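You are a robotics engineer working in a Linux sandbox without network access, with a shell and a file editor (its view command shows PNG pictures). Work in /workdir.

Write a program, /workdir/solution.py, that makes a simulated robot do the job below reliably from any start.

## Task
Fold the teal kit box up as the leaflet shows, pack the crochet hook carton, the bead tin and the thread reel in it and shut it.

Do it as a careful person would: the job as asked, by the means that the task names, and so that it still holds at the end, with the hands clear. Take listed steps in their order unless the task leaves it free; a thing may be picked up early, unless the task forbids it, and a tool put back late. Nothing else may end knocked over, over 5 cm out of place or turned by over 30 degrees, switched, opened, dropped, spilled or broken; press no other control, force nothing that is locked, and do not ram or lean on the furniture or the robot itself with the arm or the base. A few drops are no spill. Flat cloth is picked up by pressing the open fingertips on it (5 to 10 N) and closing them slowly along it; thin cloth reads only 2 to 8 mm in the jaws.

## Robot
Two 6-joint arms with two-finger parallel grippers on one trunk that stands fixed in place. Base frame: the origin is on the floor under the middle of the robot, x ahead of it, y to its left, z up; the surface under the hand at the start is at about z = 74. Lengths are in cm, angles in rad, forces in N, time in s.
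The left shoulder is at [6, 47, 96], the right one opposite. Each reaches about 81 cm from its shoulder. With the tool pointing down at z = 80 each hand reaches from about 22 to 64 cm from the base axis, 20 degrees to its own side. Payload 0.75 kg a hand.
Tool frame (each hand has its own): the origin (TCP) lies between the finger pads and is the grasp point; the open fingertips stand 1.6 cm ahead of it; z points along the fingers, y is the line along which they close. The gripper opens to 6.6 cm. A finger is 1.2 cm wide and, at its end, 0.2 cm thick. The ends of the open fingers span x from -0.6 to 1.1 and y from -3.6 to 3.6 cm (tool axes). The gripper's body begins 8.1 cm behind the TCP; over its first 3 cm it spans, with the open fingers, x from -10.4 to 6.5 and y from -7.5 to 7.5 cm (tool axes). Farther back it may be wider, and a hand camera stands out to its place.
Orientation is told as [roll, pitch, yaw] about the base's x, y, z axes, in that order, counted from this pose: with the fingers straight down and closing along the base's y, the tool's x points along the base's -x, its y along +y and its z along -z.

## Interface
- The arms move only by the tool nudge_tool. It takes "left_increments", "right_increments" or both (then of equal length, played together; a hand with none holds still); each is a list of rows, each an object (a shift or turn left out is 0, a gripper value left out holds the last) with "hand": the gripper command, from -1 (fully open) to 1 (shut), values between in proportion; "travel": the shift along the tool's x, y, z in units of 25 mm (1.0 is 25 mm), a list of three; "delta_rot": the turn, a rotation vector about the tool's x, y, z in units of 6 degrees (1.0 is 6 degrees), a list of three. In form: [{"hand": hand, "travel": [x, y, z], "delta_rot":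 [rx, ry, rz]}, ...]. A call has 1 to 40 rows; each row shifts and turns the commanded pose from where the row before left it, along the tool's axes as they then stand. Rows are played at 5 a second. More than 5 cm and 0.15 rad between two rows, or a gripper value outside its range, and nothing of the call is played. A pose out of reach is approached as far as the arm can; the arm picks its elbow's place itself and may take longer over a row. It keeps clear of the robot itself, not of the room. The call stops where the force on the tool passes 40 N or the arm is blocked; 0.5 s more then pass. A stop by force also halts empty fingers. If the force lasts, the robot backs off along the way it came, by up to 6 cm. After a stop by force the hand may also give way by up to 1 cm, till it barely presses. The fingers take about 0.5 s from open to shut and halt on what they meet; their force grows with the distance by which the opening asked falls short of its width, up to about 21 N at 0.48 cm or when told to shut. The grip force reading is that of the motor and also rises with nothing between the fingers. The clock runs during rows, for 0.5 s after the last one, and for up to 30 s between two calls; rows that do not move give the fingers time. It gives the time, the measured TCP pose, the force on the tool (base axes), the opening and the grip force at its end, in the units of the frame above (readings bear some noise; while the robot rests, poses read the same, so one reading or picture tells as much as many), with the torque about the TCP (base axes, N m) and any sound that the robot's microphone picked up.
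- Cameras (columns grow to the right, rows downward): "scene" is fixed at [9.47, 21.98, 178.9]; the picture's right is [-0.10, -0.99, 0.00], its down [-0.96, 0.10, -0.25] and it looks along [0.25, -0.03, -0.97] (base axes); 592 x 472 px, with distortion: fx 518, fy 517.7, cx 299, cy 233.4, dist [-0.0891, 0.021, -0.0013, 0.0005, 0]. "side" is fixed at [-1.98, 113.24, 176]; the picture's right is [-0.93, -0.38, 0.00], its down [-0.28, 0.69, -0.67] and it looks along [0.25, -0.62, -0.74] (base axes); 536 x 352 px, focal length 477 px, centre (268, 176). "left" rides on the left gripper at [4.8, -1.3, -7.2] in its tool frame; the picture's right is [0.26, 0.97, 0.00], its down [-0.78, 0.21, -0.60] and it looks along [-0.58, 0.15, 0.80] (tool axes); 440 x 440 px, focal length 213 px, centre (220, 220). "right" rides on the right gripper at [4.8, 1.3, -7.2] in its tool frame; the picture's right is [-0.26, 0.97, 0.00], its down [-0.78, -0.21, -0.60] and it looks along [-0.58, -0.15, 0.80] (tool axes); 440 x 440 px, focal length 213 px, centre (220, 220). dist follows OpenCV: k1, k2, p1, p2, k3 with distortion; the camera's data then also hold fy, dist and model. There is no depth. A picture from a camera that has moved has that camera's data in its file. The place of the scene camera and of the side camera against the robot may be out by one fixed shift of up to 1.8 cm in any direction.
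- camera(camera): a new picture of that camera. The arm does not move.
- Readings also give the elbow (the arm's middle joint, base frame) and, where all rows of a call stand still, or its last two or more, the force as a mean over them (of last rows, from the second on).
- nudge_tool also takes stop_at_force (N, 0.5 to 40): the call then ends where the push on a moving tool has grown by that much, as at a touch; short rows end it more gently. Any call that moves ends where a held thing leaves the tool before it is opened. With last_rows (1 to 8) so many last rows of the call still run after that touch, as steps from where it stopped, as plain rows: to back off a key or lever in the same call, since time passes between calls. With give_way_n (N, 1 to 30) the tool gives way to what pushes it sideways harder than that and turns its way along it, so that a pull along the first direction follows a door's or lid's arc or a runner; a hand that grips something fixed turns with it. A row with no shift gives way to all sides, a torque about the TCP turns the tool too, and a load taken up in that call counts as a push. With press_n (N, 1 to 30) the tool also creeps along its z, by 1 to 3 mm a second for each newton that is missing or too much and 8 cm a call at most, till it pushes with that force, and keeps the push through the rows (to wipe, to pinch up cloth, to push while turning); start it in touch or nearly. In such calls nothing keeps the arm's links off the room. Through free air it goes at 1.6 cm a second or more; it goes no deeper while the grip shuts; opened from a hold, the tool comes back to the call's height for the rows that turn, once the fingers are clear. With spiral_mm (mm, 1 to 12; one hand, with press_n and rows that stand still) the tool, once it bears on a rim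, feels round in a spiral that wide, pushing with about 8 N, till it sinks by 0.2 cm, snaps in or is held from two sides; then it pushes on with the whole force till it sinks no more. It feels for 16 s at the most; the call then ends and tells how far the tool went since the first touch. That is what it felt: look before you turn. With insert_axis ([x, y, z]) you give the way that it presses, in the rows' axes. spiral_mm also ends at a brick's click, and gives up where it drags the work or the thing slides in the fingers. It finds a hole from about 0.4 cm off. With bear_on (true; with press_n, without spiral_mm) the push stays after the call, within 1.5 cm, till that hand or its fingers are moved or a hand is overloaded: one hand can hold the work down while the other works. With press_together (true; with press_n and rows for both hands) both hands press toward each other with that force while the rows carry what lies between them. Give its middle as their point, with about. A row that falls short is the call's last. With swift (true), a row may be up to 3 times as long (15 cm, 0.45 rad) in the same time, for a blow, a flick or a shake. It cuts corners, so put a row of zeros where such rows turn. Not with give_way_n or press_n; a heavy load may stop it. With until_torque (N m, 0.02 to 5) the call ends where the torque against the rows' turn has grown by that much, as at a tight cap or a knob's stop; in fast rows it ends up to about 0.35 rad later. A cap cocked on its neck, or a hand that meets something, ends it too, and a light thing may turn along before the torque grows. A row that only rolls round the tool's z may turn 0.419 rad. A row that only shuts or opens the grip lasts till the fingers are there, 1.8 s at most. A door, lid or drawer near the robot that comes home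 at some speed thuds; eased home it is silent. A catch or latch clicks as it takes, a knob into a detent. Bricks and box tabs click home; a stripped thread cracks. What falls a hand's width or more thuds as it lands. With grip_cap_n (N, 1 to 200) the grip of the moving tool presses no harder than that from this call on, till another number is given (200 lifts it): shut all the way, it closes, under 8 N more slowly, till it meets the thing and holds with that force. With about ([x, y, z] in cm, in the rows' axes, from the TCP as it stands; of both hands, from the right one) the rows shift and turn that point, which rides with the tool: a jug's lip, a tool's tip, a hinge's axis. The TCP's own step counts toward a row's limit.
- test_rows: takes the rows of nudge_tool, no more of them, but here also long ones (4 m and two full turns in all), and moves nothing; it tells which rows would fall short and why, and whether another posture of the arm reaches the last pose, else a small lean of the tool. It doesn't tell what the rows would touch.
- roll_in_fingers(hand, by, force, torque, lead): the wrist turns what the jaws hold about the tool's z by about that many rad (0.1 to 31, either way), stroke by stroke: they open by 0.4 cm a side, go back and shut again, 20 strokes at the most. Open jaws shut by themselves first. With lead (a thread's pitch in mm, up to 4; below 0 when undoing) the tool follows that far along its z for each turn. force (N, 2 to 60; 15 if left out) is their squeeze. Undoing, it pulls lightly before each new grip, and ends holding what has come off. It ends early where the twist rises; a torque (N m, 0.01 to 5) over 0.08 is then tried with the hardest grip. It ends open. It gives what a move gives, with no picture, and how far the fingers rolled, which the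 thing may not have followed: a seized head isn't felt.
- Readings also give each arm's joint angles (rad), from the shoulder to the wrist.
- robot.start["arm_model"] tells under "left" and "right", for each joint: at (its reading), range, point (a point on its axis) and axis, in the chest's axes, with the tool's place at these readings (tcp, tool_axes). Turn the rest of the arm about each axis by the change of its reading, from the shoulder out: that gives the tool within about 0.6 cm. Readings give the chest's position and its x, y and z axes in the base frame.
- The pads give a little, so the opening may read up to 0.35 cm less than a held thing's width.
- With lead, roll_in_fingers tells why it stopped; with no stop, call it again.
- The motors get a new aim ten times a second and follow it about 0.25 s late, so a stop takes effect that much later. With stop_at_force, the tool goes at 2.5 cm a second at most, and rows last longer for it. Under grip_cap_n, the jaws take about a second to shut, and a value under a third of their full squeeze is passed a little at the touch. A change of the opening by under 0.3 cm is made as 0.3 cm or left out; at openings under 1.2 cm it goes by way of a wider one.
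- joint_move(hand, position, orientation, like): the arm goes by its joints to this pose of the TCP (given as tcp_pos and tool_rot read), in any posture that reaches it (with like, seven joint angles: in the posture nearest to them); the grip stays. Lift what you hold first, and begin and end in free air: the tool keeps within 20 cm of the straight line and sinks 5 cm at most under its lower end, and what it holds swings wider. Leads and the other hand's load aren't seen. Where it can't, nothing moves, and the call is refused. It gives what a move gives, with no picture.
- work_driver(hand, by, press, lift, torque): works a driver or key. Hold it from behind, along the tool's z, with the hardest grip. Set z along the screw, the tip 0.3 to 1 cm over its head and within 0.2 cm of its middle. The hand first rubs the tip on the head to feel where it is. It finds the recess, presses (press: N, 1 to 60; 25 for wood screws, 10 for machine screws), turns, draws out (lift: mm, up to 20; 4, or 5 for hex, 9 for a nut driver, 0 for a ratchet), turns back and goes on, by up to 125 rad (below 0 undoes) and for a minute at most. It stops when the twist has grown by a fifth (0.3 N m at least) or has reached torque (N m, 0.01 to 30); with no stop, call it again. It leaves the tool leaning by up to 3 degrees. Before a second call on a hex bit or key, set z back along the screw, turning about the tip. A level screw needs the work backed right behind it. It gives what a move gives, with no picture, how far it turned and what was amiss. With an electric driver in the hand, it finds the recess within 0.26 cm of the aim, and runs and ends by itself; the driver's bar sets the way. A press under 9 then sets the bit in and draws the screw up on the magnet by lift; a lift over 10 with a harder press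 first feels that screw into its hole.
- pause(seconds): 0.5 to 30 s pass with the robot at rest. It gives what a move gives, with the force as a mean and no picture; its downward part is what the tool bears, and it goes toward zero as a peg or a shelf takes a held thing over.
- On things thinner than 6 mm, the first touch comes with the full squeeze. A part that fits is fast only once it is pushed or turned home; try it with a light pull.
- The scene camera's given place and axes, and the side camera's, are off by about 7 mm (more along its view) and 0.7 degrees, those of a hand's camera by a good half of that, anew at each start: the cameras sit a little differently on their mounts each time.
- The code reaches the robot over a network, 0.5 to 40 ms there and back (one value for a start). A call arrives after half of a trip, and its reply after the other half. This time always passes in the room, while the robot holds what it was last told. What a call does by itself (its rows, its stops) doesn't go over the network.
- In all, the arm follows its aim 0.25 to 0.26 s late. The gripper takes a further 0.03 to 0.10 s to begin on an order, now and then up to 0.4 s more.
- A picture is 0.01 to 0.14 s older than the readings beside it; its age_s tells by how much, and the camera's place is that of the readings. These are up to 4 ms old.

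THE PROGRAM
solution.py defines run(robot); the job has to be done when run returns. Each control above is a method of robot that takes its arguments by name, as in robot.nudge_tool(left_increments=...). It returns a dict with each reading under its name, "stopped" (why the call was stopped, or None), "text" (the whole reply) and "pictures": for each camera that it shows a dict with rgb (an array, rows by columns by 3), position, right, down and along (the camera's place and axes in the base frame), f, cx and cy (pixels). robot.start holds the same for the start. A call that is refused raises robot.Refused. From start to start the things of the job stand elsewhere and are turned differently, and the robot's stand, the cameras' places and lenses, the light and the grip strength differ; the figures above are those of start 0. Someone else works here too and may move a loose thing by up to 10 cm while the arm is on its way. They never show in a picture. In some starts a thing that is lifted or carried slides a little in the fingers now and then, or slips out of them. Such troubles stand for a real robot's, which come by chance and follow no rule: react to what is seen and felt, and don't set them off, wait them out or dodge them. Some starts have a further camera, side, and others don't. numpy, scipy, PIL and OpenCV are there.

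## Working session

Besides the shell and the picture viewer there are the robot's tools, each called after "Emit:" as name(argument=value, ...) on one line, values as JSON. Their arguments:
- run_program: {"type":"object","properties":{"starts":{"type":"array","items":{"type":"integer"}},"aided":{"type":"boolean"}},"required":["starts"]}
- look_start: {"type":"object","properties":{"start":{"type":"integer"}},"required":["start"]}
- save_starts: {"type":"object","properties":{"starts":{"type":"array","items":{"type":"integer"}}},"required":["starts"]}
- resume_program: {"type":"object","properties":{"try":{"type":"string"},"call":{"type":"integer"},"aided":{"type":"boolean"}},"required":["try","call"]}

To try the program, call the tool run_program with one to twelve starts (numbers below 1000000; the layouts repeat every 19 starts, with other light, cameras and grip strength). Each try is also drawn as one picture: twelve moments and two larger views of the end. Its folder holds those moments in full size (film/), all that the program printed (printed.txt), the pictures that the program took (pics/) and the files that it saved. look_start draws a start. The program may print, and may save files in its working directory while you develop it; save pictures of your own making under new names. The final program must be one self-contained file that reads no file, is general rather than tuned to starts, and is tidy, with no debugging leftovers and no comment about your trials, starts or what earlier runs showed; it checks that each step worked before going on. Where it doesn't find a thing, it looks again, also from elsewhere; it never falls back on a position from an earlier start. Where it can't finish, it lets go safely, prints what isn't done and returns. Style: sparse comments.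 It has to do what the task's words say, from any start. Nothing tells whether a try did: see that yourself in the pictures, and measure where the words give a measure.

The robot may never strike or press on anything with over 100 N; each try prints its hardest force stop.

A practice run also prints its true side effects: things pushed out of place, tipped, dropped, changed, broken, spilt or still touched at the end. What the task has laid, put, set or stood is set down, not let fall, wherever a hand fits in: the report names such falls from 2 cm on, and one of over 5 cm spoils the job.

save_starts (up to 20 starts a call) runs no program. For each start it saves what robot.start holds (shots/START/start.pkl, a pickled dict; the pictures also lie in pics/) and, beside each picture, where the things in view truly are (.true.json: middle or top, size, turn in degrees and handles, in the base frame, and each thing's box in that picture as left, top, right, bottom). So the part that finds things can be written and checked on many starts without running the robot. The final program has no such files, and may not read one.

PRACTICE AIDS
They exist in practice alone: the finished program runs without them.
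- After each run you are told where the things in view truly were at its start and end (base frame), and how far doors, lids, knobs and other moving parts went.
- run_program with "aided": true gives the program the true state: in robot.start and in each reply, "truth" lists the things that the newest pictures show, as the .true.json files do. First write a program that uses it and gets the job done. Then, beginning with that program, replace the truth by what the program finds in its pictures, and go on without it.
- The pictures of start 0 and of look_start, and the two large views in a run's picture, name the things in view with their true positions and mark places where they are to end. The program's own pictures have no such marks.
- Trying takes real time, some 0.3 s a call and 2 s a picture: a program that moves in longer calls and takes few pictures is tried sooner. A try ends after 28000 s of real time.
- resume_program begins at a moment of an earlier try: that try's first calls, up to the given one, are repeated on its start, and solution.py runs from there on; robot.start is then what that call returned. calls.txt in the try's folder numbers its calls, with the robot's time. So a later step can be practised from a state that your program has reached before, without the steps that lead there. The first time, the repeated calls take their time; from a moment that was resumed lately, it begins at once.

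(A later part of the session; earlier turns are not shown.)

Emit:
run_program(starts=[74,75,76,77,78,79,80,81,82,83], aided=true)

```text
start 74: the program ran to its end; ended at 1162 s after 653 calls; force stops 7, the hardest at 41 N; side effects: none; picture: runs/066_start74/film.png
truly, at the start (base frame, cm): teal kit box middle [32.4, 20.2, 74.1], turned 14.0 degrees; crochet hook carton middle [41.7, -21.4, 74.8], turned 16.0 degrees; teal kit box inside top [32.4, 20.3, 74.2], turned 14.0 degrees; bead tin middle [31.1, -11.0, 74.9], turned -107.0 degrees; thread reel middle [39.8, -3.4, 74.9], turned -62.0 degrees; teal kit box front wall middle [35.1, 9.4, 74.1], turned to -0.0 degrees (shut 90.0, open 0.0); teal kit box wall top middle [35.8, 6.5, 74.1], turned to -0.0 degrees (shut 90.0, open 0.0); teal kit box inner wall middle [36.5, 3.7, 74.1], turned to -0.0 degrees (shut 90.0, open 0.0); teal kit box left front ear middle [24.2, 6.7, 74.1], turned to -0.0 degrees (shut 90.0, open 0.0); teal kit box left side middle [21.4, 17.5, 74.1], turned to -0.0 degrees (shut 90.0, open 0.0); teal kit box right front ear middle [46.0, 12.1, 74.1], turned to -0.0 degrees (shut 90.0, open 0.0); teal kit box right side middle [43.4, 23.0, 74.1], turned to -0.0 degrees (shut 90.0, open 0.0); teal kit box back wall middle [29.7, 31.1, 74.1], turned to -0.0 degrees (shut 90.0, open 0.0); teal kit box left back ear middle [18.8, 28.3, 74.1], turned to 0.0 degrees (shut 90.0, open 0.0); teal kit box right back ear middle [40.7, 33.7, 74.1], turned to 0.0 degrees (shut 90.0, open 0.0); teal kit box lid middle [27.1, 41.5, 74.1], turned to -0.0 degrees (shut 90.0, open 0.0)
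truly, at the end (base frame, cm): teal kit box middle [38.8, -1.3, 74.1], turned 0.0 degrees; crochet hook carton middle [38.9, 2.1, 75.0], turned 0.0 degrees; teal kit box inside top [38.8, -1.2, 74.2], turned 0.0 degrees; bead tin middle [35.0, -3.4, 75.1], turned -130.0 degrees; thread reel middle [42.7, -3.6, 75.1], turned 127.0 degrees; small bead cup middle [44.0, -68.5, 75.3], turned -90.0 degrees; teal kit box wall top middle [38.7, -9.5, 79.5], turned to 94.9 degrees (shut 90.0, open 0.0); teal kit box left front ear middle [33.0, -9.5, 76.8], turned to 89.6 degrees (shut 90.0, open 0.0); cone seat middle [40.0, -78.0, 75.1], turned -90.0 degrees; teal kit box front wall middle [38.7, -9.8, 76.8], turned to 89.5 degrees (shut 90.0, open 0.0); teal kit box inner wall middle [38.7, -9.3, 76.8], turned to 84.3 degrees (shut 90.0, open 0.0); teal kit box lid flap middle [38.7, -8.9, 76.7], turned to 85.9 degrees (shut 90.0, open 0.0); teal kit box left back ear middle [33.1, 7.0, 76.8], turned to 89.5 degrees (shut 90.0, open 0.0); teal kit box right front ear middle [44.4, -9.6, 76.8], turned to 89.6 degrees (shut 90.0, open 0.0); teal kit box back wall middle [38.8, 7.3, 76.8], turned to 87.9 degrees (shut 90.0, open 0.0)
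truly, parts that move: teal kit box front wall turns from 90 (shut) to 0 (open) degrees: -0 at the start, -0.2 to 90.6 on the way, 89.5 at the end; teal kit box wall top turns from 90 (shut) to 0 (open) degrees: -0 at the start, -0.6 to 96.6 on the way, 94.9 at the end; teal kit box inner wall turns from 90 (shut) to 0 (open) degrees: -0 at the start, -0.1 to 129.3 on the way, 84.3 at the end; teal kit box left front ear turns from 90 (shut) to 0 (open) degrees: -0 at the start, -45.7 to 159 on the way, 89.6 at the end; teal kit box left side turns from 90 (shut) to 0 (open) degrees: -0 at the start, -0 to 154.2 on the way, 89.8 at the end; teal kit box right front ear turns from 90 (shut) to 0 (open) degrees: -0 at the start, -56.5 to 159.4 on the way, 89.6 at the end; teal kit box right side turns from 90 (shut) to 0 (open) degrees: -0 at the start, -0 to 156.5 on the way, 90.2 at the end; teal kit box back wall turns from 90 (shut) to 0 (open) degrees: -0 at the start, -15.4 to 90.5 on the way, 87.9 at the end
0@0 1@39 2@83 3@215 4@258 5@261 6@293 7@330 8@346 9@489 10@541 11@558 12@620 calls 653 2013s
50 DROP; 52 carry: the carton did not stay in the grip; 586 DROP; 588 carry: the reel did not stay in the grip
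fw=90 t=95 iw=84 bw=88 l=94 fl=86 ns=90 nw=93 nfe=90 nbe=90 fs=90 fw=94 ffe=90 fbe=90 box [38.8, -1.3, 74.1] 0.0 t0

start 75: the program ran to its end; ended at 1238 s after 724 calls; force stops 1, the hardest at 40 N; side effects: none; picture: runs/066_start75/film.png
truly, at the start (base frame, cm): teal kit box middle [39.8, 16.4, 74.1], turned -24.0 degrees; crochet hook carton middle [32.7, -15.6, 74.8], turned 10.0 degrees; teal kit box inside top [39.8, 16.5, 74.2], turned -24.0 degrees; bead tin middle [30.2, -4.6, 74.9], turned -109.0 degrees; thread reel middle [43.9, -11.7, 74.9], turned -84.0 degrees; teal kit box left side middle [29.4, 21.0, 74.1], turned to -0.0 degrees (shut 90.0, open 0.0); teal kit box back wall middle [44.3, 26.6, 74.1], turned to -0.0 degrees (shut 90.0, open 0.0); teal kit box left back ear middle [34.0, 31.1, 74.1], turned to 0.0 degrees (shut 90.0, open 0.0); teal kit box front wall middle [35.2, 6.2, 74.1], turned to -0.0 degrees (shut 90.0, open 0.0); teal kit box left front ear middle [25.0, 10.8, 74.1], turned to -0.0 degrees (shut 90.0, open 0.0); teal kit box inner wall middle [32.9, 0.9, 74.1], turned to -0.0 degrees (shut 90.0, open 0.0); teal kit box right side middle [50.1, 11.8, 74.1], turned to -0.0 degrees (shut 90.0, open 0.0); teal kit box wall top middle [34.1, 3.5, 74.1], turned to -0.0 degrees (shut 90.0, open 0.0); teal kit box right front ear middle [45.6, 1.6, 74.1], turned to -0.0 degrees (shut 90.0, open 0.0); teal kit box right back ear middle [54.6, 22.0, 74.1], turned to 0.0 degrees (shut 90.0, open 0.0); teal kit box lid middle [48.7, 36.5, 74.1], turned to 0.0 degrees (shut 90.0, open 0.0)
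truly, at the end (base frame, cm): teal kit box middle [39.0, -1.6, 74.1], turned 0.0 degrees; crochet hook carton middle [38.9, 1.7, 75.0], turned -180.0 degrees; teal kit box inside top [39.0, -1.4, 74.2], turned 0.0 degrees; bead tin middle [35.3, -3.8, 75.1], turned -160.0 degrees; thread reel middle [42.9, -3.6, 75.1], turned -130.0 degrees; small bead cup middle [44.0, -68.5, 75.3], turned -90.0 degrees; teal kit box wall top middle [39.1, -9.8, 79.5], turned to 95.0 degrees (shut 90.0, open 0.0); teal kit box left front ear middle [33.4, -9.8, 76.8], turned to 89.6 degrees (shut 90.0, open 0.0); teal kit box front wall middle [39.1, -10.0, 76.8], turned to 89.5 degrees (shut 90.0, open 0.0); cone seat middle [40.0, -78.0, 75.1], turned -90.0 degrees; lime thread cone middle [49.0, -77.0, 79.9], turned -90.0 degrees; teal kit box inner wall middle [39.1, -9.5, 76.8], turned to 84.2 degrees (shut 90.0, open 0.0); teal kit box lid flap middle [39.1, -9.2, 76.6], turned to 85.6 degrees (shut 90.0, open 0.0); teal kit box right front ear middle [44.7, -9.8, 76.8], turned to 89.6 degrees (shut 90.0, open 0.0); teal kit box left back ear middle [33.2, 6.7, 76.8], turned to 89.5 degrees (shut 90.0, open 0.0); teal kit box back wall middle [39.0, 7.0, 76.8], turned to 87.9 degrees (shut 90.0, open 0.0)
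truly, parts that move: teal kit box left side turns from 90 (shut) to 0 (open) degrees: -0 at the start, -0 to 158.8 on the way, 89.8 at the end; teal kit box back wall turns from 90 (shut) to 0 (open) degrees: -0 at the start, -10.3 to 90.5 on the way, 87.9 at the end; teal kit box left back ear turns from 90 (shut) to 0 (open) degrees: 0 at the start, -63.3 to 92.3 on the way, 89.5 at the end; teal kit box front wall turns from 90 (shut) to 0 (open) degrees: -0 at the start, -0.2 to 90.6 on the way, 89.5 at the end; teal kit box left front ear turns from 90 (shut) to 0 (open) degrees: -0 at the start, -63.4 to 160.3 on the way, 89.6 at the end; teal kit box inner wall turns from 90 (shut) to 0 (open) degrees: -0 at the start, -0.2 to 140.6 on the way, 84.2 at the end; teal kit box right side turns from 90 (shut) to 0 (open) degrees: -0 at the start, -0 to 156.3 on the way, 89.8 at the end; teal kit box wall top turns from 90 (shut) to 0 (open) degrees: -0 at the start, -0.2 to 96.3 on the way, 95 at the end
0@0 1@36 2@80 3@220 4@257 5@260 6@300 7@337 8@353 9@539 10@612 11@629 12@691 calls 724 2016s
56 DROP; 58 carry: the tin did not stay in the grip; 670 DROP; 672 carry: the carton did not stay in the grip
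fw=90 t=95 iw=84 bw=88 l=94 fl=86 ns=90 nw=93 nfe=90 nbe=90 fs=90 fw=94 ffe=90 fbe=90 box [39.0, -1.6, 74.1] 0.0 t0

start 76: the program ran to its end; ended at 1608 s after 1051 calls; force stops 2, the hardest at 40 N; side effects: none; picture: runs/066_start76/film.png
truly, at the start (base frame, cm): teal kit box middle [35.4, 33.7, 74.1], turned 17.0 degrees; crochet hook carton middle [38.2, -11.5, 74.8], turned -20.0 degrees; teal kit box inside top [35.3, 33.8, 74.2], turned 17.0 degrees; bead tin middle [29.8, -0.2, 74.9], turned -77.0 degrees; thread reel middle [52.9, 10.4, 74.9], turned -125.0 degrees; teal kit box right side middle [46.2, 37.1, 74.1], turned to -0.0 degrees (shut 90.0, open 0.0); teal kit box right front ear middle [49.4, 26.4, 74.1], turned to -0.0 degrees (shut 90.0, open 0.0); teal kit box front wall middle [38.7, 23.0, 74.1], turned to -0.0 degrees (shut 90.0, open 0.0); teal kit box wall top middle [39.6, 20.2, 74.1], turned to -0.0 degrees (shut 90.0, open 0.0); kit box leaflet middle [64.5, 41.1, 87.3], turned -90.0 degrees; teal kit box inner wall middle [40.4, 17.5, 74.1], turned to -0.0 degrees (shut 90.0, open 0.0); teal kit box right back ear middle [42.8, 47.7, 74.1], turned to 0.0 degrees (shut 90.0, open 0.0); teal kit box back wall middle [32.0, 44.4, 74.1], turned to -0.0 degrees (shut 90.0, open 0.0); teal kit box left side middle [24.6, 30.3, 74.1], turned to -0.0 degrees (shut 90.0, open 0.0); teal kit box left front ear middle [27.9, 19.7, 74.1], turned to -0.0 degrees (shut 90.0, open 0.0); teal kit box left back ear middle [21.3, 40.9, 74.1], turned to 0.0 degrees (shut 90.0, open 0.0)
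truly, at the end (base frame, cm): teal kit box middle [39.2, -2.5, 74.1], turned -1.0 degrees; crochet hook carton middle [53.1, -20.8, 74.8], turned 88.0 degrees; teal kit box inside top [39.2, -2.4, 74.2], turned -1.0 degrees; bead tin middle [23.9, 1.4, 74.9], turned -76.0 degrees; thread reel middle [36.1, -26.3, 74.9], turned -145.0 degrees; teal kit box lid flap middle [39.6, 25.9, 83.7], turned to 77.8 degrees (shut 90.0, open 0.0); small bead cup middle [44.0, -58.5, 75.3], turned -90.0 degrees; teal kit box left lid wing middle [31.3, 18.4, 80.7], turned to 91.4 degrees (shut 90.0, open 0.0); teal kit box lid middle [39.5, 18.7, 78.5], turned to 4.7 degrees (shut 90.0, open 0.0); cone seat middle [40.0, -68.0, 75.1], turned -90.0 degrees; lime thread cone middle [49.0, -67.0, 79.9], turned -90.0 degrees; teal kit box right lid wing middle [47.5, 18.2, 80.7], turned to 96.5 degrees (shut 90.0, open 0.0); kit box leaflet middle [65.4, 41.3, 87.3], turned -90.0 degrees; teal kit box wall top middle [39.1, -10.8, 79.5], turned to 94.9 degrees (shut 90.0, open 0.0); teal kit box left front ear middle [33.5, -10.7, 76.8], turned to 89.6 degrees (shut 90.0, open 0.0); cone seat middle [40.0, -77.0, 75.1], turned -90.0 degrees
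truly, parts that move: teal kit box right side turns from 90 (shut) to 0 (open) degrees: -0 at the start, -0 to 156.7 on the way, 89.9 at the end; teal kit box right front ear turns from 90 (shut) to 0 (open) degrees: -0 at the start, -55.5 to 157.9 on the way, 89.6 at the end; teal kit box front wall turns from 90 (shut) to 0 (open) degrees: -0 at the start, -0.2 to 90.6 on the way, 89.5 at the end; teal kit box wall top turns from 90 (shut) to 0 (open) degrees: -0 at the start, -0.1 to 96.2 on the way, 94.9 at the end; teal kit box inner wall turns from 90 (shut) to 0 (open) degrees: -0 at the start, -0.2 to 140.2 on the way, 84.3 at the end; teal kit box right back ear turns from 90 (shut) to 0 (open) degrees: 0 at the start, -55.5 to 90.9 on the way, 89.6 at the end; teal kit box back wall turns from 90 (shut) to 0 (open) degrees: -0 at the start, -10.6 to 16.4 on the way, 16.4 at the end; teal kit box left side turns from 90 (shut) to 0 (open) degrees: -0 at the start, -0 to 155.5 on the way, 89.8 at the end
Stopped, as the things are not all in the box. Not done: pack the things, shut the lid.
0@0 1@37 2@83 3@243 4@283 5@295 6@335 7@373 8@389 9@505 10@568 11@585 calls 1051 2744s
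54 carry: the tin did not stay in the grip; 68 DROP; 70 carry: the reel did not stay in the grip; 593 carry: the tin cannot be seen from close by; 602 carry: the tin cannot be seen from close by; 611 carry: the tin cannot be seen from close by; 620 carry: the tin cannot be seen from close by; 629 carry: the tin cannot be seen from close by; 638 carry: the tin cannot be seen from close by; 647 carry: the tin cannot be seen from close by; 656 carry: the tin cannot be seen from close by; 665 carry:
fw=90 t=95 iw=84 bw=16 l=5 fl=78 ns=90 nw=91 nfe=90 nbe=89 fs=90 fw=96 ffe=90 fbe=90 box [39.2, -2.5, 74.1] -1.0 t0

start 77: the program ran to its end; ended at 1050 s after 606 calls; force stops 7, the hardest at 48 N; side effects: none; picture: runs/066_start77/film.png
truly, at the start (base frame, cm): teal kit box middle [35.8, 16.9, 74.1], turned 11.0 degrees; crochet hook carton middle [33.2, -21.2, 74.8], turned -4.0 degrees; teal kit box inside top [35.8, 17.0, 74.2], turned 11.0 degrees; bead tin middle [35.0, -11.1, 74.9], turned -81.0 degrees; thread reel middle [45.2, -8.0, 74.9], turned -93.0 degrees; teal kit box left side middle [24.7, 14.8, 74.1], turned to -0.0 degrees (shut 90.0, open 0.0); teal kit box front wall middle [37.9, 5.9, 74.1], turned to -0.0 degrees (shut 90.0, open 0.0); teal kit box left front ear middle [26.8, 3.8, 74.1], turned to -0.0 degrees (shut 90.0, open 0.0); teal kit box wall top middle [38.4, 3.0, 74.1], turned to -0.0 degrees (shut 90.0, open 0.0); teal kit box back wall middle [33.7, 27.9, 74.1], turned to -0.0 degrees (shut 90.0, open 0.0); teal kit box inner wall middle [39.0, 0.2, 74.1], turned to -0.0 degrees (shut 90.0, open 0.0); teal kit box right side middle [46.9, 19.0, 74.1], turned to -0.0 degrees (shut 90.0, open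 0.0); teal kit box left back ear middle [22.6, 25.7, 74.1], turned to 0.0 degrees (shut 90.0, open 0.0); teal kit box right front ear middle [48.9, 8.1, 74.1], turned to -0.0 degrees (shut 90.0, open 0.0); teal kit box right back ear middle [44.8, 29.9, 74.1], turned to 0.0 degrees (shut 90.0, open 0.0); teal kit box lid middle [31.7, 38.5, 74.1], turned to 0.0 degrees (shut 90.0, open 0.0)
truly, at the end (base frame, cm): teal kit box middle [38.7, -0.7, 74.1], turned -1.0 degrees; crochet hook carton middle [38.6, 2.5, 75.0], turned 0.0 degrees; teal kit box inside top [38.7, -0.6, 74.2], turned -1.0 degrees; bead tin middle [35.1, -2.8, 75.1], turned -53.0 degrees; thread reel middle [42.5, -3.2, 75.1], turned -27.0 degrees; small bead cup middle [44.0, -68.5, 75.3], turned -90.0 degrees; teal kit box wall top middle [38.6, -8.9, 79.5], turned to 94.8 degrees (shut 90.0, open 0.0); teal kit box left front ear middle [32.9, -8.9, 76.8], turned to 89.6 degrees (shut 90.0, open 0.0); cone seat middle [40.0, -78.0, 75.1], turned -90.0 degrees; teal kit box front wall middle [38.6, -9.2, 76.8], turned to 89.5 degrees (shut 90.0, open 0.0); lime thread cone middle [49.0, -77.0, 79.9], turned -90.0 degrees; teal kit box inner wall middle [38.6, -8.7, 76.8], turned to 84.4 degrees (shut 90.0, open 0.0); teal kit box left back ear middle [33.1, 7.6, 76.8], turned to 89.5 degrees (shut 90.0, open 0.0); teal kit box lid flap middle [38.6, -8.3, 76.7], turned to 86.1 degrees (shut 90.0, open 0.0); teal kit box back wall middle [38.8, 7.9, 76.8], turned to 87.9 degrees (shut 90.0, open 0.0); teal kit box right front ear middle [44.3, -9.0, 76.8], turned to 89.6 degrees (shut 90.0, open 0.0)
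truly, parts that move: teal kit box left side turns from 90 (shut) to 0 (open) degrees: -0 at the start, -0 to 154.7 on the way, 89.7 at the end; teal kit box front wall turns from 90 (shut) to 0 (open) degrees: -0 at the start, -0.2 to 90.6 on the way, 89.5 at the end; teal kit box left front ear turns from 90 (shut) to 0 (open) degrees: -0 at the start, -47.9 to 158.7 on the way, 89.6 at the end; teal kit box wall top turns from 90 (shut) to 0 (open) degrees: -0 at the start, -0.1 to 96.3 on the way, 94.8 at the end; teal kit box back wall turns from 90 (shut) to 0 (open) degrees: -0 at the start, -12.9 to 90.5 on the way, 87.9 at the end; teal kit box inner wall turns from 90 (shut) to 0 (open) degrees: -0 at the start, -0.2 to 140.1 on the way, 84.4 at the end; teal kit box right side turns from 90 (shut) to 0 (open) degrees: -0 at the start, -0 to 157.2 on the way, 89.7 at the end; teal kit box left back ear turns from 90 (shut) to 0 (open) degrees: 0 at the start, -47.9 to 90.6 on the way, 89.5 at the end
0@0 1@36 2@80 3@214 4@265 5@268 6@300 7@338 8@354 9@452 10@486 11@511 12@573 calls 606 1783s
56 DROP; 58 carry: the tin did not stay in the grip; 552 DROP; 554 carry: the carton did not stay in the grip
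fw=90 t=95 iw=84 bw=88 l=94 fl=86 ns=90 nw=91 nfe=90 nbe=90 fs=90 fw=93 ffe=90 fbe=90 box [38.7, -0.7, 74.1] -1.0 t0

start 78: the program ran to its end; ended at 1857 s after 1245 calls; force stops 2, the hardest at 40 N; side effects: none; picture: runs/066_start78/film.png
truly, at the start (base frame, cm): teal kit box middle [46.5, 6.9, 74.1], turned -5.0 degrees; crochet hook carton middle [48.7, -27.4, 74.8], turned 29.0 degrees; teal kit box inside top [46.5, 7.0, 74.2], turned -5.0 degrees; bead tin middle [43.2, -17.1, 74.9], turned -57.0 degrees; thread reel middle [59.7, -13.8, 74.9], turned -64.0 degrees; teal kit box left side middle [35.2, 7.9, 74.1], turned to -0.0 degrees (shut 90.0, open 0.0); teal kit box left back ear middle [36.2, 18.9, 74.1], turned to 0.0 degrees (shut 90.0, open 0.0); teal kit box left front ear middle [34.3, -3.2, 74.1], turned to -0.0 degrees (shut 90.0, open 0.0); teal kit box back wall middle [47.5, 18.0, 74.1], turned to -0.0 degrees (shut 90.0, open 0.0); teal kit box front wall middle [45.6, -4.2, 74.1], turned to -0.0 degrees (shut 90.0, open 0.0); teal kit box inner wall middle [45.1, -10.0, 74.1], turned to -0.0 degrees (shut 90.0, open 0.0); teal kit box wall top middle [45.3, -7.2, 74.1], turned to -0.0 degrees (shut 90.0, open 0.0); teal kit box left lid wing middle [38.1, 30.0, 74.1], turned to 0.0 degrees (shut 90.0, open 0.0); teal kit box lid middle [48.4, 28.8, 74.1], turned to 0.0 degrees (shut 90.0, open 0.0); teal kit box right side middle [57.8, 5.9, 74.1], turned to -0.0 degrees (shut 90.0, open 0.0); teal kit box right back ear middle [58.7, 17.0, 74.1], turned to 0.0 degrees (shut 90.0, open 0.0)
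truly, at the end (base frame, cm): teal kit box middle [39.6, -0.9, 74.1], turned -2.0 degrees; crochet hook carton middle [51.1, -16.4, 75.3], turned 46.0 degrees; teal kit box inside top [39.6, -0.8, 74.2], turned -2.0 degrees; bead tin middle [35.8, -3.1, 75.1], turned -34.0 degrees; thread reel middle [43.2, -2.7, 75.1], turned -88.0 degrees; teal kit box lid flap middle [40.4, 27.4, 83.7], turned to 78.8 degrees (shut 90.0, open 0.0); teal kit box left lid wing middle [32.1, 20.1, 80.6], turned to 95.4 degrees (shut 90.0, open 0.0); teal kit box lid middle [40.2, 20.3, 78.4], turned to 7.8 degrees (shut 90.0, open 0.0); teal kit box right lid wing middle [48.4, 19.6, 80.6], turned to 91.2 degrees (shut 90.0, open 0.0); teal kit box wall top middle [39.4, -9.1, 79.5], turned to 95.1 degrees (shut 90.0, open 0.0); teal kit box left front ear middle [33.7, -9.0, 76.8], turned to 89.6 degrees (shut 90.0, open 0.0); teal kit box back wall middle [39.9, 10.2, 74.8], turned to 14.1 degrees (shut 90.0, open 0.0); teal kit box front wall middle [39.4, -9.4, 76.8], turned to 89.5 degrees (shut 90.0, open 0.0); teal kit box left back ear middle [34.1, 7.6, 76.8], turned to 88.4 degrees (shut 90.0, open 0.0); teal kit box inner wall middle [39.4, -8.9, 76.8], turned to 84.1 degrees (shut 90.0, open 0.0); teal kit box right front ear middle [45.0, -9.3, 76.8], turned to 89.6 degrees (shut 90.0, open 0.0)
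truly, parts that move: teal kit box left side turns from 90 (shut) to 0 (open) degrees: -0 at the start, -0 to 158.7 on the way, 89.6 at the end; teal kit box left back ear turns from 90 (shut) to 0 (open) degrees: 0 at the start, -63 to 89.5 on the way, 88.4 at the end; teal kit box left front ear turns from 90 (shut) to 0 (open) degrees: -0 at the start, -63 to 159.8 on the way, 89.6 at the end; teal kit box back wall turns from 90 (shut) to 0 (open) degrees: -0 at the start, -9.9 to 14.1 on the way, 14.1 at the end; teal kit box front wall turns from 90 (shut) to 0 (open) degrees: -0 at the start, -0.2 to 90.6 on the way, 89.5 at the end; teal kit box inner wall turns from 90 (shut) to 0 (open) degrees: -0 at the start, -0.2 to 126.5 on the way, 84.1 at the end; teal kit box wall top turns from 90 (shut) to 0 (open) degrees: -0 at the start, -0.1 to 96.5 on the way, 95.1 at the end; teal kit box left lid wing turns from 90 (shut) to 0 (open) degrees: 0 at the start, 0 to 161.1 on the way, 95.4 at the end
Stopped, as the things are not all in the box. Not done: pack the things, shut the lid.
0@0 1@36 2@91 3@208 4@264 5@267 6@307 7@343 8@359 9@519 10@550 11@575 calls 1245 2702s
56 DROP; 58 carry: the tin did not stay in the grip; 69 carry: the tin did not stay in the grip; 616 DROP; 618 carry: the carton did not stay in the grip; 631 carry: the carton did not stay in the grip; 644 carry: the carton did not stay in the grip; 657 carry: the carton did not stay in the grip; 670 carry: the carton did not stay in the grip; 683 carry: the carton did not stay in the grip; 696 carry: the carton did not stay in the grip; 709 carry: the carton did not stay in the grip; 724 carry
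fw=90 t=95 iw=84 bw=14 l=8 fl=79 ns=90 nw=95 nfe=90 nbe=88 fs=90 fw=91 ffe=90 fbe=90 box [39.6, -0.9, 74.1] -2.0 t0

start 79: the program ran to its end; ended at 1040 s after 595 calls; force stops 7, the hardest at 45 N; side effects: none; picture: runs/066_start79/film.png
truly, at the start (base frame, cm): teal kit box middle [38.4, 22.2, 74.1], turned 19.0 degrees; crochet hook carton middle [36.2, -20.3, 74.8], turned -15.0 degrees; teal kit box inside top [38.4, 22.3, 74.2], turned 19.0 degrees; bead tin middle [29.8, -10.9, 74.9], turned -96.0 degrees; thread reel middle [38.3, -8.7, 74.9], turned -57.0 degrees; teal kit box left side middle [27.7, 18.4, 74.1], turned to -0.0 degrees (shut 90.0, open 0.0); teal kit box left front ear middle [31.5, 7.9, 74.1], turned to -0.0 degrees (shut 90.0, open 0.0); teal kit box front wall middle [42.1, 11.7, 74.1], turned to -0.0 degrees (shut 90.0, open 0.0); teal kit box wall top middle [43.1, 8.9, 74.1], turned to -0.0 degrees (shut 90.0, open 0.0); teal kit box inner wall middle [44.1, 6.2, 74.1], turned to -0.0 degrees (shut 90.0, open 0.0); teal kit box left back ear middle [24.1, 28.9, 74.1], turned to 0.0 degrees (shut 90.0, open 0.0); teal kit box back wall middle [34.7, 32.7, 74.1], turned to -0.0 degrees (shut 90.0, open 0.0); teal kit box right side middle [49.1, 26.0, 74.1], turned to -0.0 degrees (shut 90.0, open 0.0); teal kit box right front ear middle [52.7, 15.4, 74.1], turned to -0.0 degrees (shut 90.0, open 0.0); teal kit box right back ear middle [45.3, 36.4, 74.1], turned to 0.0 degrees (shut 90.0, open 0.0); teal kit box left lid wing middle [21.2, 39.8, 74.1], turned to 0.0 degrees (shut 90.0, open 0.0)
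truly, at the end (base frame, cm): teal kit box middle [39.2, -1.1, 74.1], turned 0.0 degrees; crochet hook carton middle [39.1, 2.1, 75.0], turned 0.0 degrees; teal kit box inside top [39.2, -1.0, 74.2], turned 0.0 degrees; bead tin middle [35.9, -3.3, 75.1], turned -142.0 degrees; thread reel middle [42.8, -3.3, 75.1], turned -102.0 degrees; small bead cup middle [44.0, -68.5, 75.3], turned -90.0 degrees; teal kit box wall top middle [39.2, -9.4, 79.5], turned to 94.8 degrees (shut 90.0, open 0.0); teal kit box left front ear middle [33.5, -9.4, 76.8], turned to 89.6 degrees (shut 90.0, open 0.0); cone seat middle [40.0, -78.0, 75.1], turned -90.0 degrees; teal kit box front wall middle [39.2, -9.6, 76.8], turned to 89.5 degrees (shut 90.0, open 0.0); teal kit box inner wall middle [39.2, -9.1, 76.8], turned to 84.4 degrees (shut 90.0, open 0.0); teal kit box left back ear middle [33.4, 7.1, 76.8], turned to 89.5 degrees (shut 90.0, open 0.0); teal kit box lid flap middle [39.2, -8.7, 76.6], turned to 85.6 degrees (shut 90.0, open 0.0); teal kit box back wall middle [39.1, 7.4, 76.8], turned to 87.9 degrees (shut 90.0, open 0.0); teal kit box right front ear middle [44.9, -9.3, 76.8], turned to 89.6 degrees (shut 90.0, open 0.0)
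truly, parts that move: teal kit box left side turns from 90 (shut) to 0 (open) degrees: -0 at the start, -0 to 154.4 on the way, 89.7 at the end; teal kit box left front ear turns from 90 (shut) to 0 (open) degrees: -0 at the start, -46.9 to 159 on the way, 89.6 at the end; teal kit box front wall turns from 90 (shut) to 0 (open) degrees: -0 at the start, -0.2 to 90.6 on the way, 89.5 at the end; teal kit box wall top turns from 90 (shut) to 0 (open) degrees: -0 at the start, -0.2 to 96.3 on the way, 94.8 at the end; teal kit box inner wall turns from 90 (shut) to 0 (open) degrees: -0 at the start, -0.1 to 136.4 on the way, 84.4 at the end; teal kit box left back ear turns from 90 (shut) to 0 (open) degrees: 0 at the start, -46.8 to 94.6 on the way, 89.5 at the end; teal kit box back wall turns from 90 (shut) to 0 (open) degrees: -0 at the start, -16 to 90.5 on the way, 87.9 at the end; teal kit box right side turns from 90 (shut) to 0 (open) degrees: -0 at the start, -0 to 156.4 on the way, 90 at the end
0@0 1@35 2@79 3@188 4@222 5@225 6@257 7@294 8@310 9@426 10@481 11@498 12@562 calls 595 1676s
46 DROP; 48 carry: the carton did not stay in the grip; 539 DROP; 541 carry: the carton did not stay in the grip
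fw=90 t=95 iw=84 bw=88 l=94 fl=86 ns=90 nw=93 nfe=90 nbe=90 fs=90 fw=94 ffe=90 fbe=90 box [39.2, -1.1, 74.1] 0.0 t0

start 80: the program ran to its end; ended at 1078 s after 613 calls; force stops 3, the hardest at 47 N; side effects: none; picture: runs/066_start80/film.png
truly, at the start (base frame, cm): teal kit box middle [43.5, 23.8, 74.1], turned -20.0 degrees; crochet hook carton middle [39.6, -14.7, 74.8], turned 4.0 degrees; teal kit box inside top [43.6, 23.9, 74.2], turned -20.0 degrees; bead tin middle [33.0, -0.7, 74.9], turned -108.0 degrees; thread reel middle [46.8, -2.3, 74.9], turned -85.0 degrees; teal kit box back wall middle [47.3, 34.3, 74.1], turned to -0.0 degrees (shut 90.0, open 0.0); teal kit box left side middle [32.9, 27.7, 74.1], turned to -0.0 degrees (shut 90.0, open 0.0); teal kit box left back ear middle [36.7, 38.1, 74.1], turned to 0.0 degrees (shut 90.0, open 0.0); teal kit box right side middle [54.2, 20.0, 74.1], turned to -0.0 degrees (shut 90.0, open 0.0); teal kit box right back ear middle [57.9, 30.4, 74.1], turned to 0.0 degrees (shut 90.0, open 0.0); teal kit box front wall middle [39.7, 13.3, 74.1], turned to -0.0 degrees (shut 90.0, open 0.0); teal kit box lid middle [51.0, 44.5, 74.1], turned to 0.0 degrees (shut 90.0, open 0.0); teal kit box wall top middle [38.7, 10.6, 74.1], turned to -0.0 degrees (shut 90.0, open 0.0); teal kit box left front ear middle [29.1, 17.2, 74.1], turned to -0.0 degrees (shut 90.0, open 0.0); teal kit box right front ear middle [50.3, 9.5, 74.1], turned to -0.0 degrees (shut 90.0, open 0.0); teal kit box left lid wing middle [41.4, 48.4, 74.1], turned to 0.0 degrees (shut 90.0, open 0.0)
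truly, at the end (base frame, cm): teal kit box middle [39.2, 0.2, 74.1], turned 0.0 degrees; crochet hook carton middle [39.3, 2.9, 75.0], turned 0.0 degrees; teal kit box inside top [39.2, 0.3, 74.2], turned 0.0 degrees; bead tin middle [35.5, -2.5, 75.1], turned 116.0 degrees; thread reel middle [43.5, -2.1, 75.1], turned -126.0 degrees; small bead cup middle [49.0, -63.5, 75.3], turned -90.0 degrees; cone seat middle [45.0, -73.0, 75.1], turned -90.0 degrees; teal kit box wall top middle [39.2, -8.1, 79.5], turned to 94.9 degrees (shut 90.0, open 0.0); teal kit box left front ear middle [33.6, -8.1, 76.8], turned to 89.6 degrees (shut 90.0, open 0.0); lime thread cone middle [54.0, -72.0, 79.9], turned -90.0 degrees; teal kit box left back ear middle [33.4, 8.4, 76.8], turned to 89.5 degrees (shut 90.0, open 0.0); teal kit box front wall middle [39.2, -8.3, 76.8], turned to 89.5 degrees (shut 90.0, open 0.0); teal kit box inner wall middle [39.2, -7.8, 76.8], turned to 84.4 degrees (shut 90.0, open 0.0); teal kit box back wall middle [39.1, 8.7, 76.8], turned to 87.9 degrees (shut 90.0, open 0.0); teal kit box lid flap middle [39.2, -7.5, 76.6], turned to 85.6 degrees (shut 90.0, open 0.0); teal kit box right front ear middle [44.9, -8.0, 76.8], turned to 89.6 degrees (shut 90.0, open 0.0)
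truly, parts that move: teal kit box back wall turns from 90 (shut) to 0 (open) degrees: -0 at the start, -9.8 to 90.5 on the way, 87.9 at the end; teal kit box left side turns from 90 (shut) to 0 (open) degrees: -0 at the start, -0 to 147.8 on the way, 89.7 at the end; teal kit box left back ear turns from 90 (shut) to 0 (open) degrees: 0 at the start, -23.7 to 91.8 on the way, 89.5 at the end; teal kit box right side turns from 90 (shut) to 0 (open) degrees: -0 at the start, -0 to 156.7 on the way, 90 at the end; teal kit box right back ear turns from 90 (shut) to 0 (open) degrees: 0 at the start, -57.6 to 93.9 on the way, 89.5 at the end; teal kit box front wall turns from 90 (shut) to 0 (open) degrees: -0 at the start, -0.2 to 90.6 on the way, 89.5 at the end; teal kit box lid turns from 90 (shut) to 0 (open) degrees: 0 at the start, -0.3 to 94.4 on the way, 94.3 at the end; teal kit box wall top turns from 90 (shut) to 0 (open) degrees: -0 at the start, -0.1 to 96.3 on the way, 94.9 at the end
0@0 1@35 2@79 3@196 4@222 5@234 6@266 7@303 8@319 9@435 10@487 11@512 12@580 calls 613 1791s
46 DROP; 48 carry: the carton did not stay in the grip; 527 DROP; 529 carry: the tin did not stay in the grip
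fw=90 t=95 iw=84 bw=88 l=94 fl=86 ns=90 nw=93 nfe=90 nbe=90 fs=90 fw=94 ffe=90 fbe=90 box [39.2, 0.2, 74.1] 0.0 t0

start 81: the program ran to its end; ended at 1031 s after 606 calls; force stops 0; side effects: none; picture: runs/066_start81/film.png
truly, at the start (base frame, cm): teal kit box middle [46.8, 6.6, 74.1], turned -1.0 degrees; crochet hook carton middle [41.3, -33.9, 74.8], turned -35.0 degrees; teal kit box inside top [46.8, 6.7, 74.2], turned -1.0 degrees; bead tin middle [33.6, -22.1, 74.9], turned -60.0 degrees; thread reel middle [55.9, -17.4, 74.9], turned -78.0 degrees; teal kit box inner wall middle [46.4, -10.4, 74.1], turned to -0.0 degrees (shut 90.0, open 0.0); teal kit box left side middle [35.5, 6.8, 74.1], turned to -0.0 degrees (shut 90.0, open 0.0); teal kit box left front ear middle [35.3, -4.3, 74.1], turned to -0.0 degrees (shut 90.0, open 0.0); teal kit box wall top middle [46.5, -7.5, 74.1], turned to -0.0 degrees (shut 90.0, open 0.0); teal kit box left back ear middle [35.7, 17.9, 74.1], turned to 0.0 degrees (shut 90.0, open 0.0); teal kit box front wall middle [46.6, -4.6, 74.1], turned to -0.0 degrees (shut 90.0, open 0.0); teal kit box back wall middle [47.0, 17.8, 74.1], turned to -0.0 degrees (shut 90.0, open 0.0); teal kit box right front ear middle [57.8, -4.8, 74.1], turned to -0.0 degrees (shut 90.0, open 0.0); teal kit box left lid wing middle [36.8, 29.1, 74.1], turned to 0.0 degrees (shut 90.0, open 0.0); teal kit box right side middle [58.1, 6.4, 74.1], turned to -0.0 degrees (shut 90.0, open 0.0); teal kit box lid middle [47.2, 28.6, 74.1], turned to 0.0 degrees (shut 90.0, open 0.0)
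truly, at the end (base frame, cm): teal kit box middle [39.3, -0.3, 74.1], turned 1.0 degrees; crochet hook carton middle [39.0, 3.0, 75.0], turned 1.0 degrees; bead tin middle [35.6, -2.5, 75.1], turned -74.0 degrees; thread reel middle [43.0, -2.3, 75.1], turned 108.0 degrees; teal kit box wall top middle [39.5, -8.6, 79.5], turned to 95.0 degrees (shut 90.0, open 0.0); teal kit box left front ear middle [33.8, -8.7, 76.8], turned to 89.6 degrees (shut 90.0, open 0.0); teal kit box front wall middle [39.5, -8.8, 76.8], turned to 89.5 degrees (shut 90.0, open 0.0); teal kit box inner wall middle [39.5, -8.3, 76.8], turned to 84.2 degrees (shut 90.0, open 0.0); teal kit box left back ear middle [33.4, 7.8, 76.8], turned to 89.5 degrees (shut 90.0, open 0.0); teal kit box lid flap middle [39.5, -7.9, 76.7], turned to 85.9 degrees (shut 90.0, open 0.0); teal kit box back wall middle [39.2, 8.2, 76.8], turned to 87.9 degrees (shut 90.0, open 0.0); teal kit box right front ear middle [45.2, -8.4, 76.8], turned to 89.6 degrees (shut 90.0, open 0.0)
truly, parts that move: teal kit box inner wall turns from 90 (shut) to 0 (open) degrees: -0 at the start, -0 to 140.6 on the way, 84.2 at the end; teal kit box left side turns from 90 (shut) to 0 (open) degrees: -0 at the start, -0 to 150.3 on the way, 89.8 at the end; teal kit box left front ear turns from 90 (shut) to 0 (open) degrees: -0 at the start, -27.8 to 161.9 on the way, 89.6 at the end; teal kit box wall top turns from 90 (shut) to 0 (open) degrees: -0 at the start, -0.3 to 96.5 on the way, 95 at the end; teal kit box left back ear turns from 90 (shut) to 0 (open) degrees: 0 at the start, -27.8 to 92.6 on the way, 89.5 at the end; teal kit box front wall turns from 90 (shut) to 0 (open) degrees: -0 at the start, -0.2 to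 90.6 on the way, 89.5 at the end; teal kit box back wall turns from 90 (shut) to 0 (open) degrees: -0 at the start, -8.5 to 90.5 on the way, 87.9 at the end; teal kit box right front ear turns from 90 (shut) to 0 (open) degrees: -0 at the start, -64.2 to 156.9 on the way, 89.6 at the end
0@0 1@35 2@70 3@179 4@216 5@219 6@251 7@287 8@303 9@415 10@494 11@511 12@573 calls 606 1687s
46 DROP; 48 carry: the tin did not stay in the grip; 539 DROP; 541 carry: the reel did not stay in the grip
fw=90 t=95 iw=84 bw=88 l=94 fl=86 ns=90 nw=95 nfe=90 nbe=90 fs=90 fw=93 ffe=90 fbe=90 box [39.3, -0.3, 74.1] 1.0 t0

start 82: the program ran to its end; ended at 1090 s after 641 calls; force stops 0; side effects: none; picture: runs/066_start82/film.png
truly, at the start (base frame, cm): teal kit box middle [38.8, 19.3, 74.1], turned -35.0 degrees; crochet hook carton middle [39.6, -18.6, 74.8], turned -3.0 degrees; teal kit box inside top [38.8, 19.4, 74.2], turned -35.0 degrees; bead tin middle [29.3, -2.3, 74.9], turned -103.0 degrees; thread reel middle [38.6, -4.8, 74.9], turned -60.0 degrees; teal kit box back wall middle [45.1, 28.4, 74.1], turned to -0.0 degrees (shut 90.0, open 0.0); teal kit box left back ear middle [35.9, 34.8, 74.1], turned to 0.0 degrees (shut 90.0, open 0.0); teal kit box left side middle [29.5, 25.7, 74.1], turned to -0.0 degrees (shut 90.0, open 0.0); teal kit box lid middle [51.3, 37.3, 74.1], turned to 0.0 degrees (shut 90.0, open 0.0); teal kit box right back ear middle [54.4, 22.0, 74.1], turned to 0.0 degrees (shut 90.0, open 0.0); teal kit box left lid wing middle [43.0, 43.6, 74.1], turned to 0.0 degrees (shut 90.0, open 0.0); teal kit box right side middle [48.1, 12.8, 74.1], turned to -0.0 degrees (shut 90.0, open 0.0); teal kit box right lid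 wing middle [60.1, 31.7, 74.1], turned to 0.0 degrees (shut 90.0, open 0.0); teal kit box inner wall middle [29.1, 5.3, 74.1], turned to -0.0 degrees (shut 90.0, open 0.0); teal kit box right front ear middle [41.7, 3.7, 74.1], turned to -0.0 degrees (shut 90.0, open 0.0); teal kit box front wall middle [32.4, 10.1, 74.1], turned to -0.0 degrees (shut 90.0, open 0.0)
truly, at the end (base frame, cm): teal kit box middle [38.0, -0.7, 74.1], turned 0.0 degrees; crochet hook carton middle [37.7, 2.6, 75.0], turned 1.0 degrees; teal kit box inside top [38.0, -0.6, 74.2], turned 0.0 degrees; bead tin middle [34.3, -3.1, 75.1], turned -126.0 degrees; thread reel middle [41.7, -3.4, 75.1], turned -81.0 degrees; small bead cup middle [49.0, -68.5, 75.3], turned -90.0 degrees; teal kit box wall top middle [38.1, -8.9, 79.5], turned to 94.9 degrees (shut 90.0, open 0.0); teal kit box left front ear middle [32.4, -9.0, 76.8], turned to 89.6 degrees (shut 90.0, open 0.0); teal kit box left back ear middle [32.2, 7.5, 76.8], turned to 89.5 degrees (shut 90.0, open 0.0); teal kit box front wall middle [38.1, -9.2, 76.8], turned to 89.5 degrees (shut 90.0, open 0.0); teal kit box back wall middle [37.9, 7.9, 76.8], turned to 87.9 degrees (shut 90.0, open 0.0); teal kit box inner wall middle [38.1, -8.7, 76.8], turned to 84.4 degrees (shut 90.0, open 0.0); cone seat middle [45.0, -78.0, 75.1], turned -90.0 degrees; teal kit box lid flap middle [38.1, -8.3, 76.7], turned to 86.1 degrees (shut 90.0, open 0.0); teal kit box right front ear middle [43.8, -8.9, 76.8], turned to 89.6 degrees (shut 90.0, open 0.0); lime thread cone middle [54.0, -77.0, 79.9], turned -90.0 degrees
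truly, parts that move: teal kit box back wall turns from 90 (shut) to 0 (open) degrees: -0 at the start, -17.1 to 90.5 on the way, 87.9 at the end; teal kit box left back ear turns from 90 (shut) to 0 (open) degrees: 0 at the start, -31.4 to 91.2 on the way, 89.5 at the end; teal kit box left side turns from 90 (shut) to 0 (open) degrees: -0 at the start, -0 to 151.1 on the way, 89.7 at the end; teal kit box lid turns from 90 (shut) to 0 (open) degrees: 0 at the start, -0.4 to 94.3 on the way, 93.8 at the end; teal kit box right back ear turns from 90 (shut) to 0 (open) degrees: 0 at the start, -42.3 to 90.2 on the way, 89.5 at the end; teal kit box left lid wing turns from 90 (shut) to 0 (open) degrees: 0 at the start, 0 to 155.9 on the way, 92.6 at the end; teal kit box right side turns from 90 (shut) to 0 (open) degrees: -0 at the start, -0 to 153.5 on the way, 89.7 at the end; teal kit box right lid wing turns from 90 (shut) to 0 (open) degrees: 0 at the start, 0 to 158.3 on the way, 91.6 at the end
0@0 1@35 2@79 3@203 4@238 5@241 6@273 7@310 8@326 9@470 10@521 11@546 12@608 calls 641 1765s
46 DROP; 48 carry: the carton did not stay in the grip; 574 DROP; 576 carry: the reel did not stay in the grip
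fw=90 t=95 iw=84 bw=88 l=94 fl=86 ns=90 nw=93 nfe=90 nbe=90 fs=90 fw=92 ffe=90 fbe=90 box [38.0, -0.7, 74.1] 0.0 t0

start 83: the program ran to its end; ended at 989 s after 566 calls; force stops 2, the hardest at 40 N; side effects: kb tin was dropped, not set down; picture: runs/066_start83/film.png
truly, at the start (base frame, cm): teal kit box middle [45.0, 18.6, 74.1], turned 3.0 degrees; crochet hook carton middle [50.2, -17.2, 74.8], turned 13.0 degrees; teal kit box inside top [45.0, 18.7, 74.2], turned 3.0 degrees; bead tin middle [37.2, -10.7, 74.9], turned -88.0 degrees; thread reel middle [50.9, -6.4, 74.9], turned -121.0 degrees; teal kit box left side middle [33.7, 17.9, 74.1], turned to -0.0 degrees (shut 90.0, open 0.0); teal kit box left back ear middle [33.0, 29.0, 74.1], turned to 0.0 degrees (shut 90.0, open 0.0); teal kit box back wall middle [44.3, 29.7, 74.1], turned to -0.0 degrees (shut 90.0, open 0.0); cone seat middle [50.0, -78.0, 75.1], turned -90.0 degrees; teal kit box left front ear middle [34.4, 6.7, 74.1], turned to -0.0 degrees (shut 90.0, open 0.0); small bead cup middle [54.0, -68.5, 75.3], turned -90.0 degrees; teal kit box front wall middle [45.6, 7.4, 74.1], turned to -0.0 degrees (shut 90.0, open 0.0); lime thread cone middle [59.0, -77.0, 79.9], turned -90.0 degrees; teal kit box wall top middle [45.8, 4.5, 74.1], turned to -0.0 degrees (shut 90.0, open 0.0); teal kit box left lid wing middle [33.2, 40.2, 74.1], turned to 0.0 degrees (shut 90.0, open 0.0); teal kit box right side middle [56.3, 19.2, 74.1], turned to -0.0 degrees (shut 90.0, open 0.0)
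truly, at the end (base frame, cm): teal kit box middle [39.1, -0.8, 74.1], turned -2.0 degrees; crochet hook carton middle [39.3, 2.5, 75.0], turned -1.0 degrees; teal kit box inside top [39.1, -0.7, 74.2], turned -2.0 degrees; bead tin middle [35.7, -3.1, 75.1], turned -90.0 degrees; thread reel middle [43.1, -3.4, 75.1], turned -168.0 degrees; teal kit box wall top middle [38.9, -9.1, 79.5], turned to 94.8 degrees (shut 90.0, open 0.0); teal kit box left front ear middle [33.2, -8.9, 76.8], turned to 89.6 degrees (shut 90.0, open 0.0); small bead cup middle [54.0, -68.5, 75.3], turned -90.0 degrees; teal kit box front wall middle [38.9, -9.3, 76.8], turned to 89.5 degrees (shut 90.0, open 0.0); teal kit box inner wall middle [38.9, -8.8, 76.8], turned to 84.4 degrees (shut 90.0, open 0.0); teal kit box left back ear middle [33.6, 7.6, 76.8], turned to 89.5 degrees (shut 90.0, open 0.0); teal kit box lid flap middle [38.9, -8.4, 77.0], turned to 87.1 degrees (shut 90.0, open 0.0); teal kit box back wall middle [39.3, 7.7, 76.8], turned to 87.8 degrees (shut 90.0, open 0.0); teal kit box right front ear middle [44.5, -9.2, 76.8], turned to 89.6 degrees (shut 90.0, open 0.0)
truly, parts that move: teal kit box left side turns from 90 (shut) to 0 (open) degrees: -0 at the start, -0 to 149.6 on the way, 89.7 at the end; teal kit box left back ear turns from 90 (shut) to 0 (open) degrees: 0 at the start, -27.7 to 92.9 on the way, 89.5 at the end; teal kit box back wall turns from 90 (shut) to 0 (open) degrees: -0 at the start, -8.9 to 90.5 on the way, 87.8 at the end; teal kit box left front ear turns from 90 (shut) to 0 (open) degrees: -0 at the start, -27.7 to 161.8 on the way, 89.6 at the end; teal kit box front wall turns from 90 (shut) to 0 (open) degrees: -0 at the start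, -0.2 to 90.6 on the way, 89.5 at the end; teal kit box wall top turns from 90 (shut) to 0 (open) degrees: -0 at the start, -0.1 to 96.2 on the way, 94.8 at the end; teal kit box left lid wing turns from 90 (shut) to 0 (open) degrees: 0 at the start, 0 to 159.5 on the way, 92.7 at the end; teal kit box right side turns from 90 (shut) to 0 (open) degrees: -0 at the start, -0 to 153.3 on the way, 89.7 at the end
0@0 1@36 2@80 3@193 4@233 5@236 6@268 7@305 8@321 9@416 10@459 11@484 12@533 calls 566 1609s
56 DROP; 58 carry: the tin did not stay in the grip; 499 DROP; 501 carry: the tin did not stay in the grip
fw=90 t=95 iw=84 bw=88 l=93 fl=87 ns=90 nw=93 nfe=90 nbe=90 fs=90 fw=94 ffe=90 fbe=90 box [39.1, -0.8, 74.1] -2.0 t0
```

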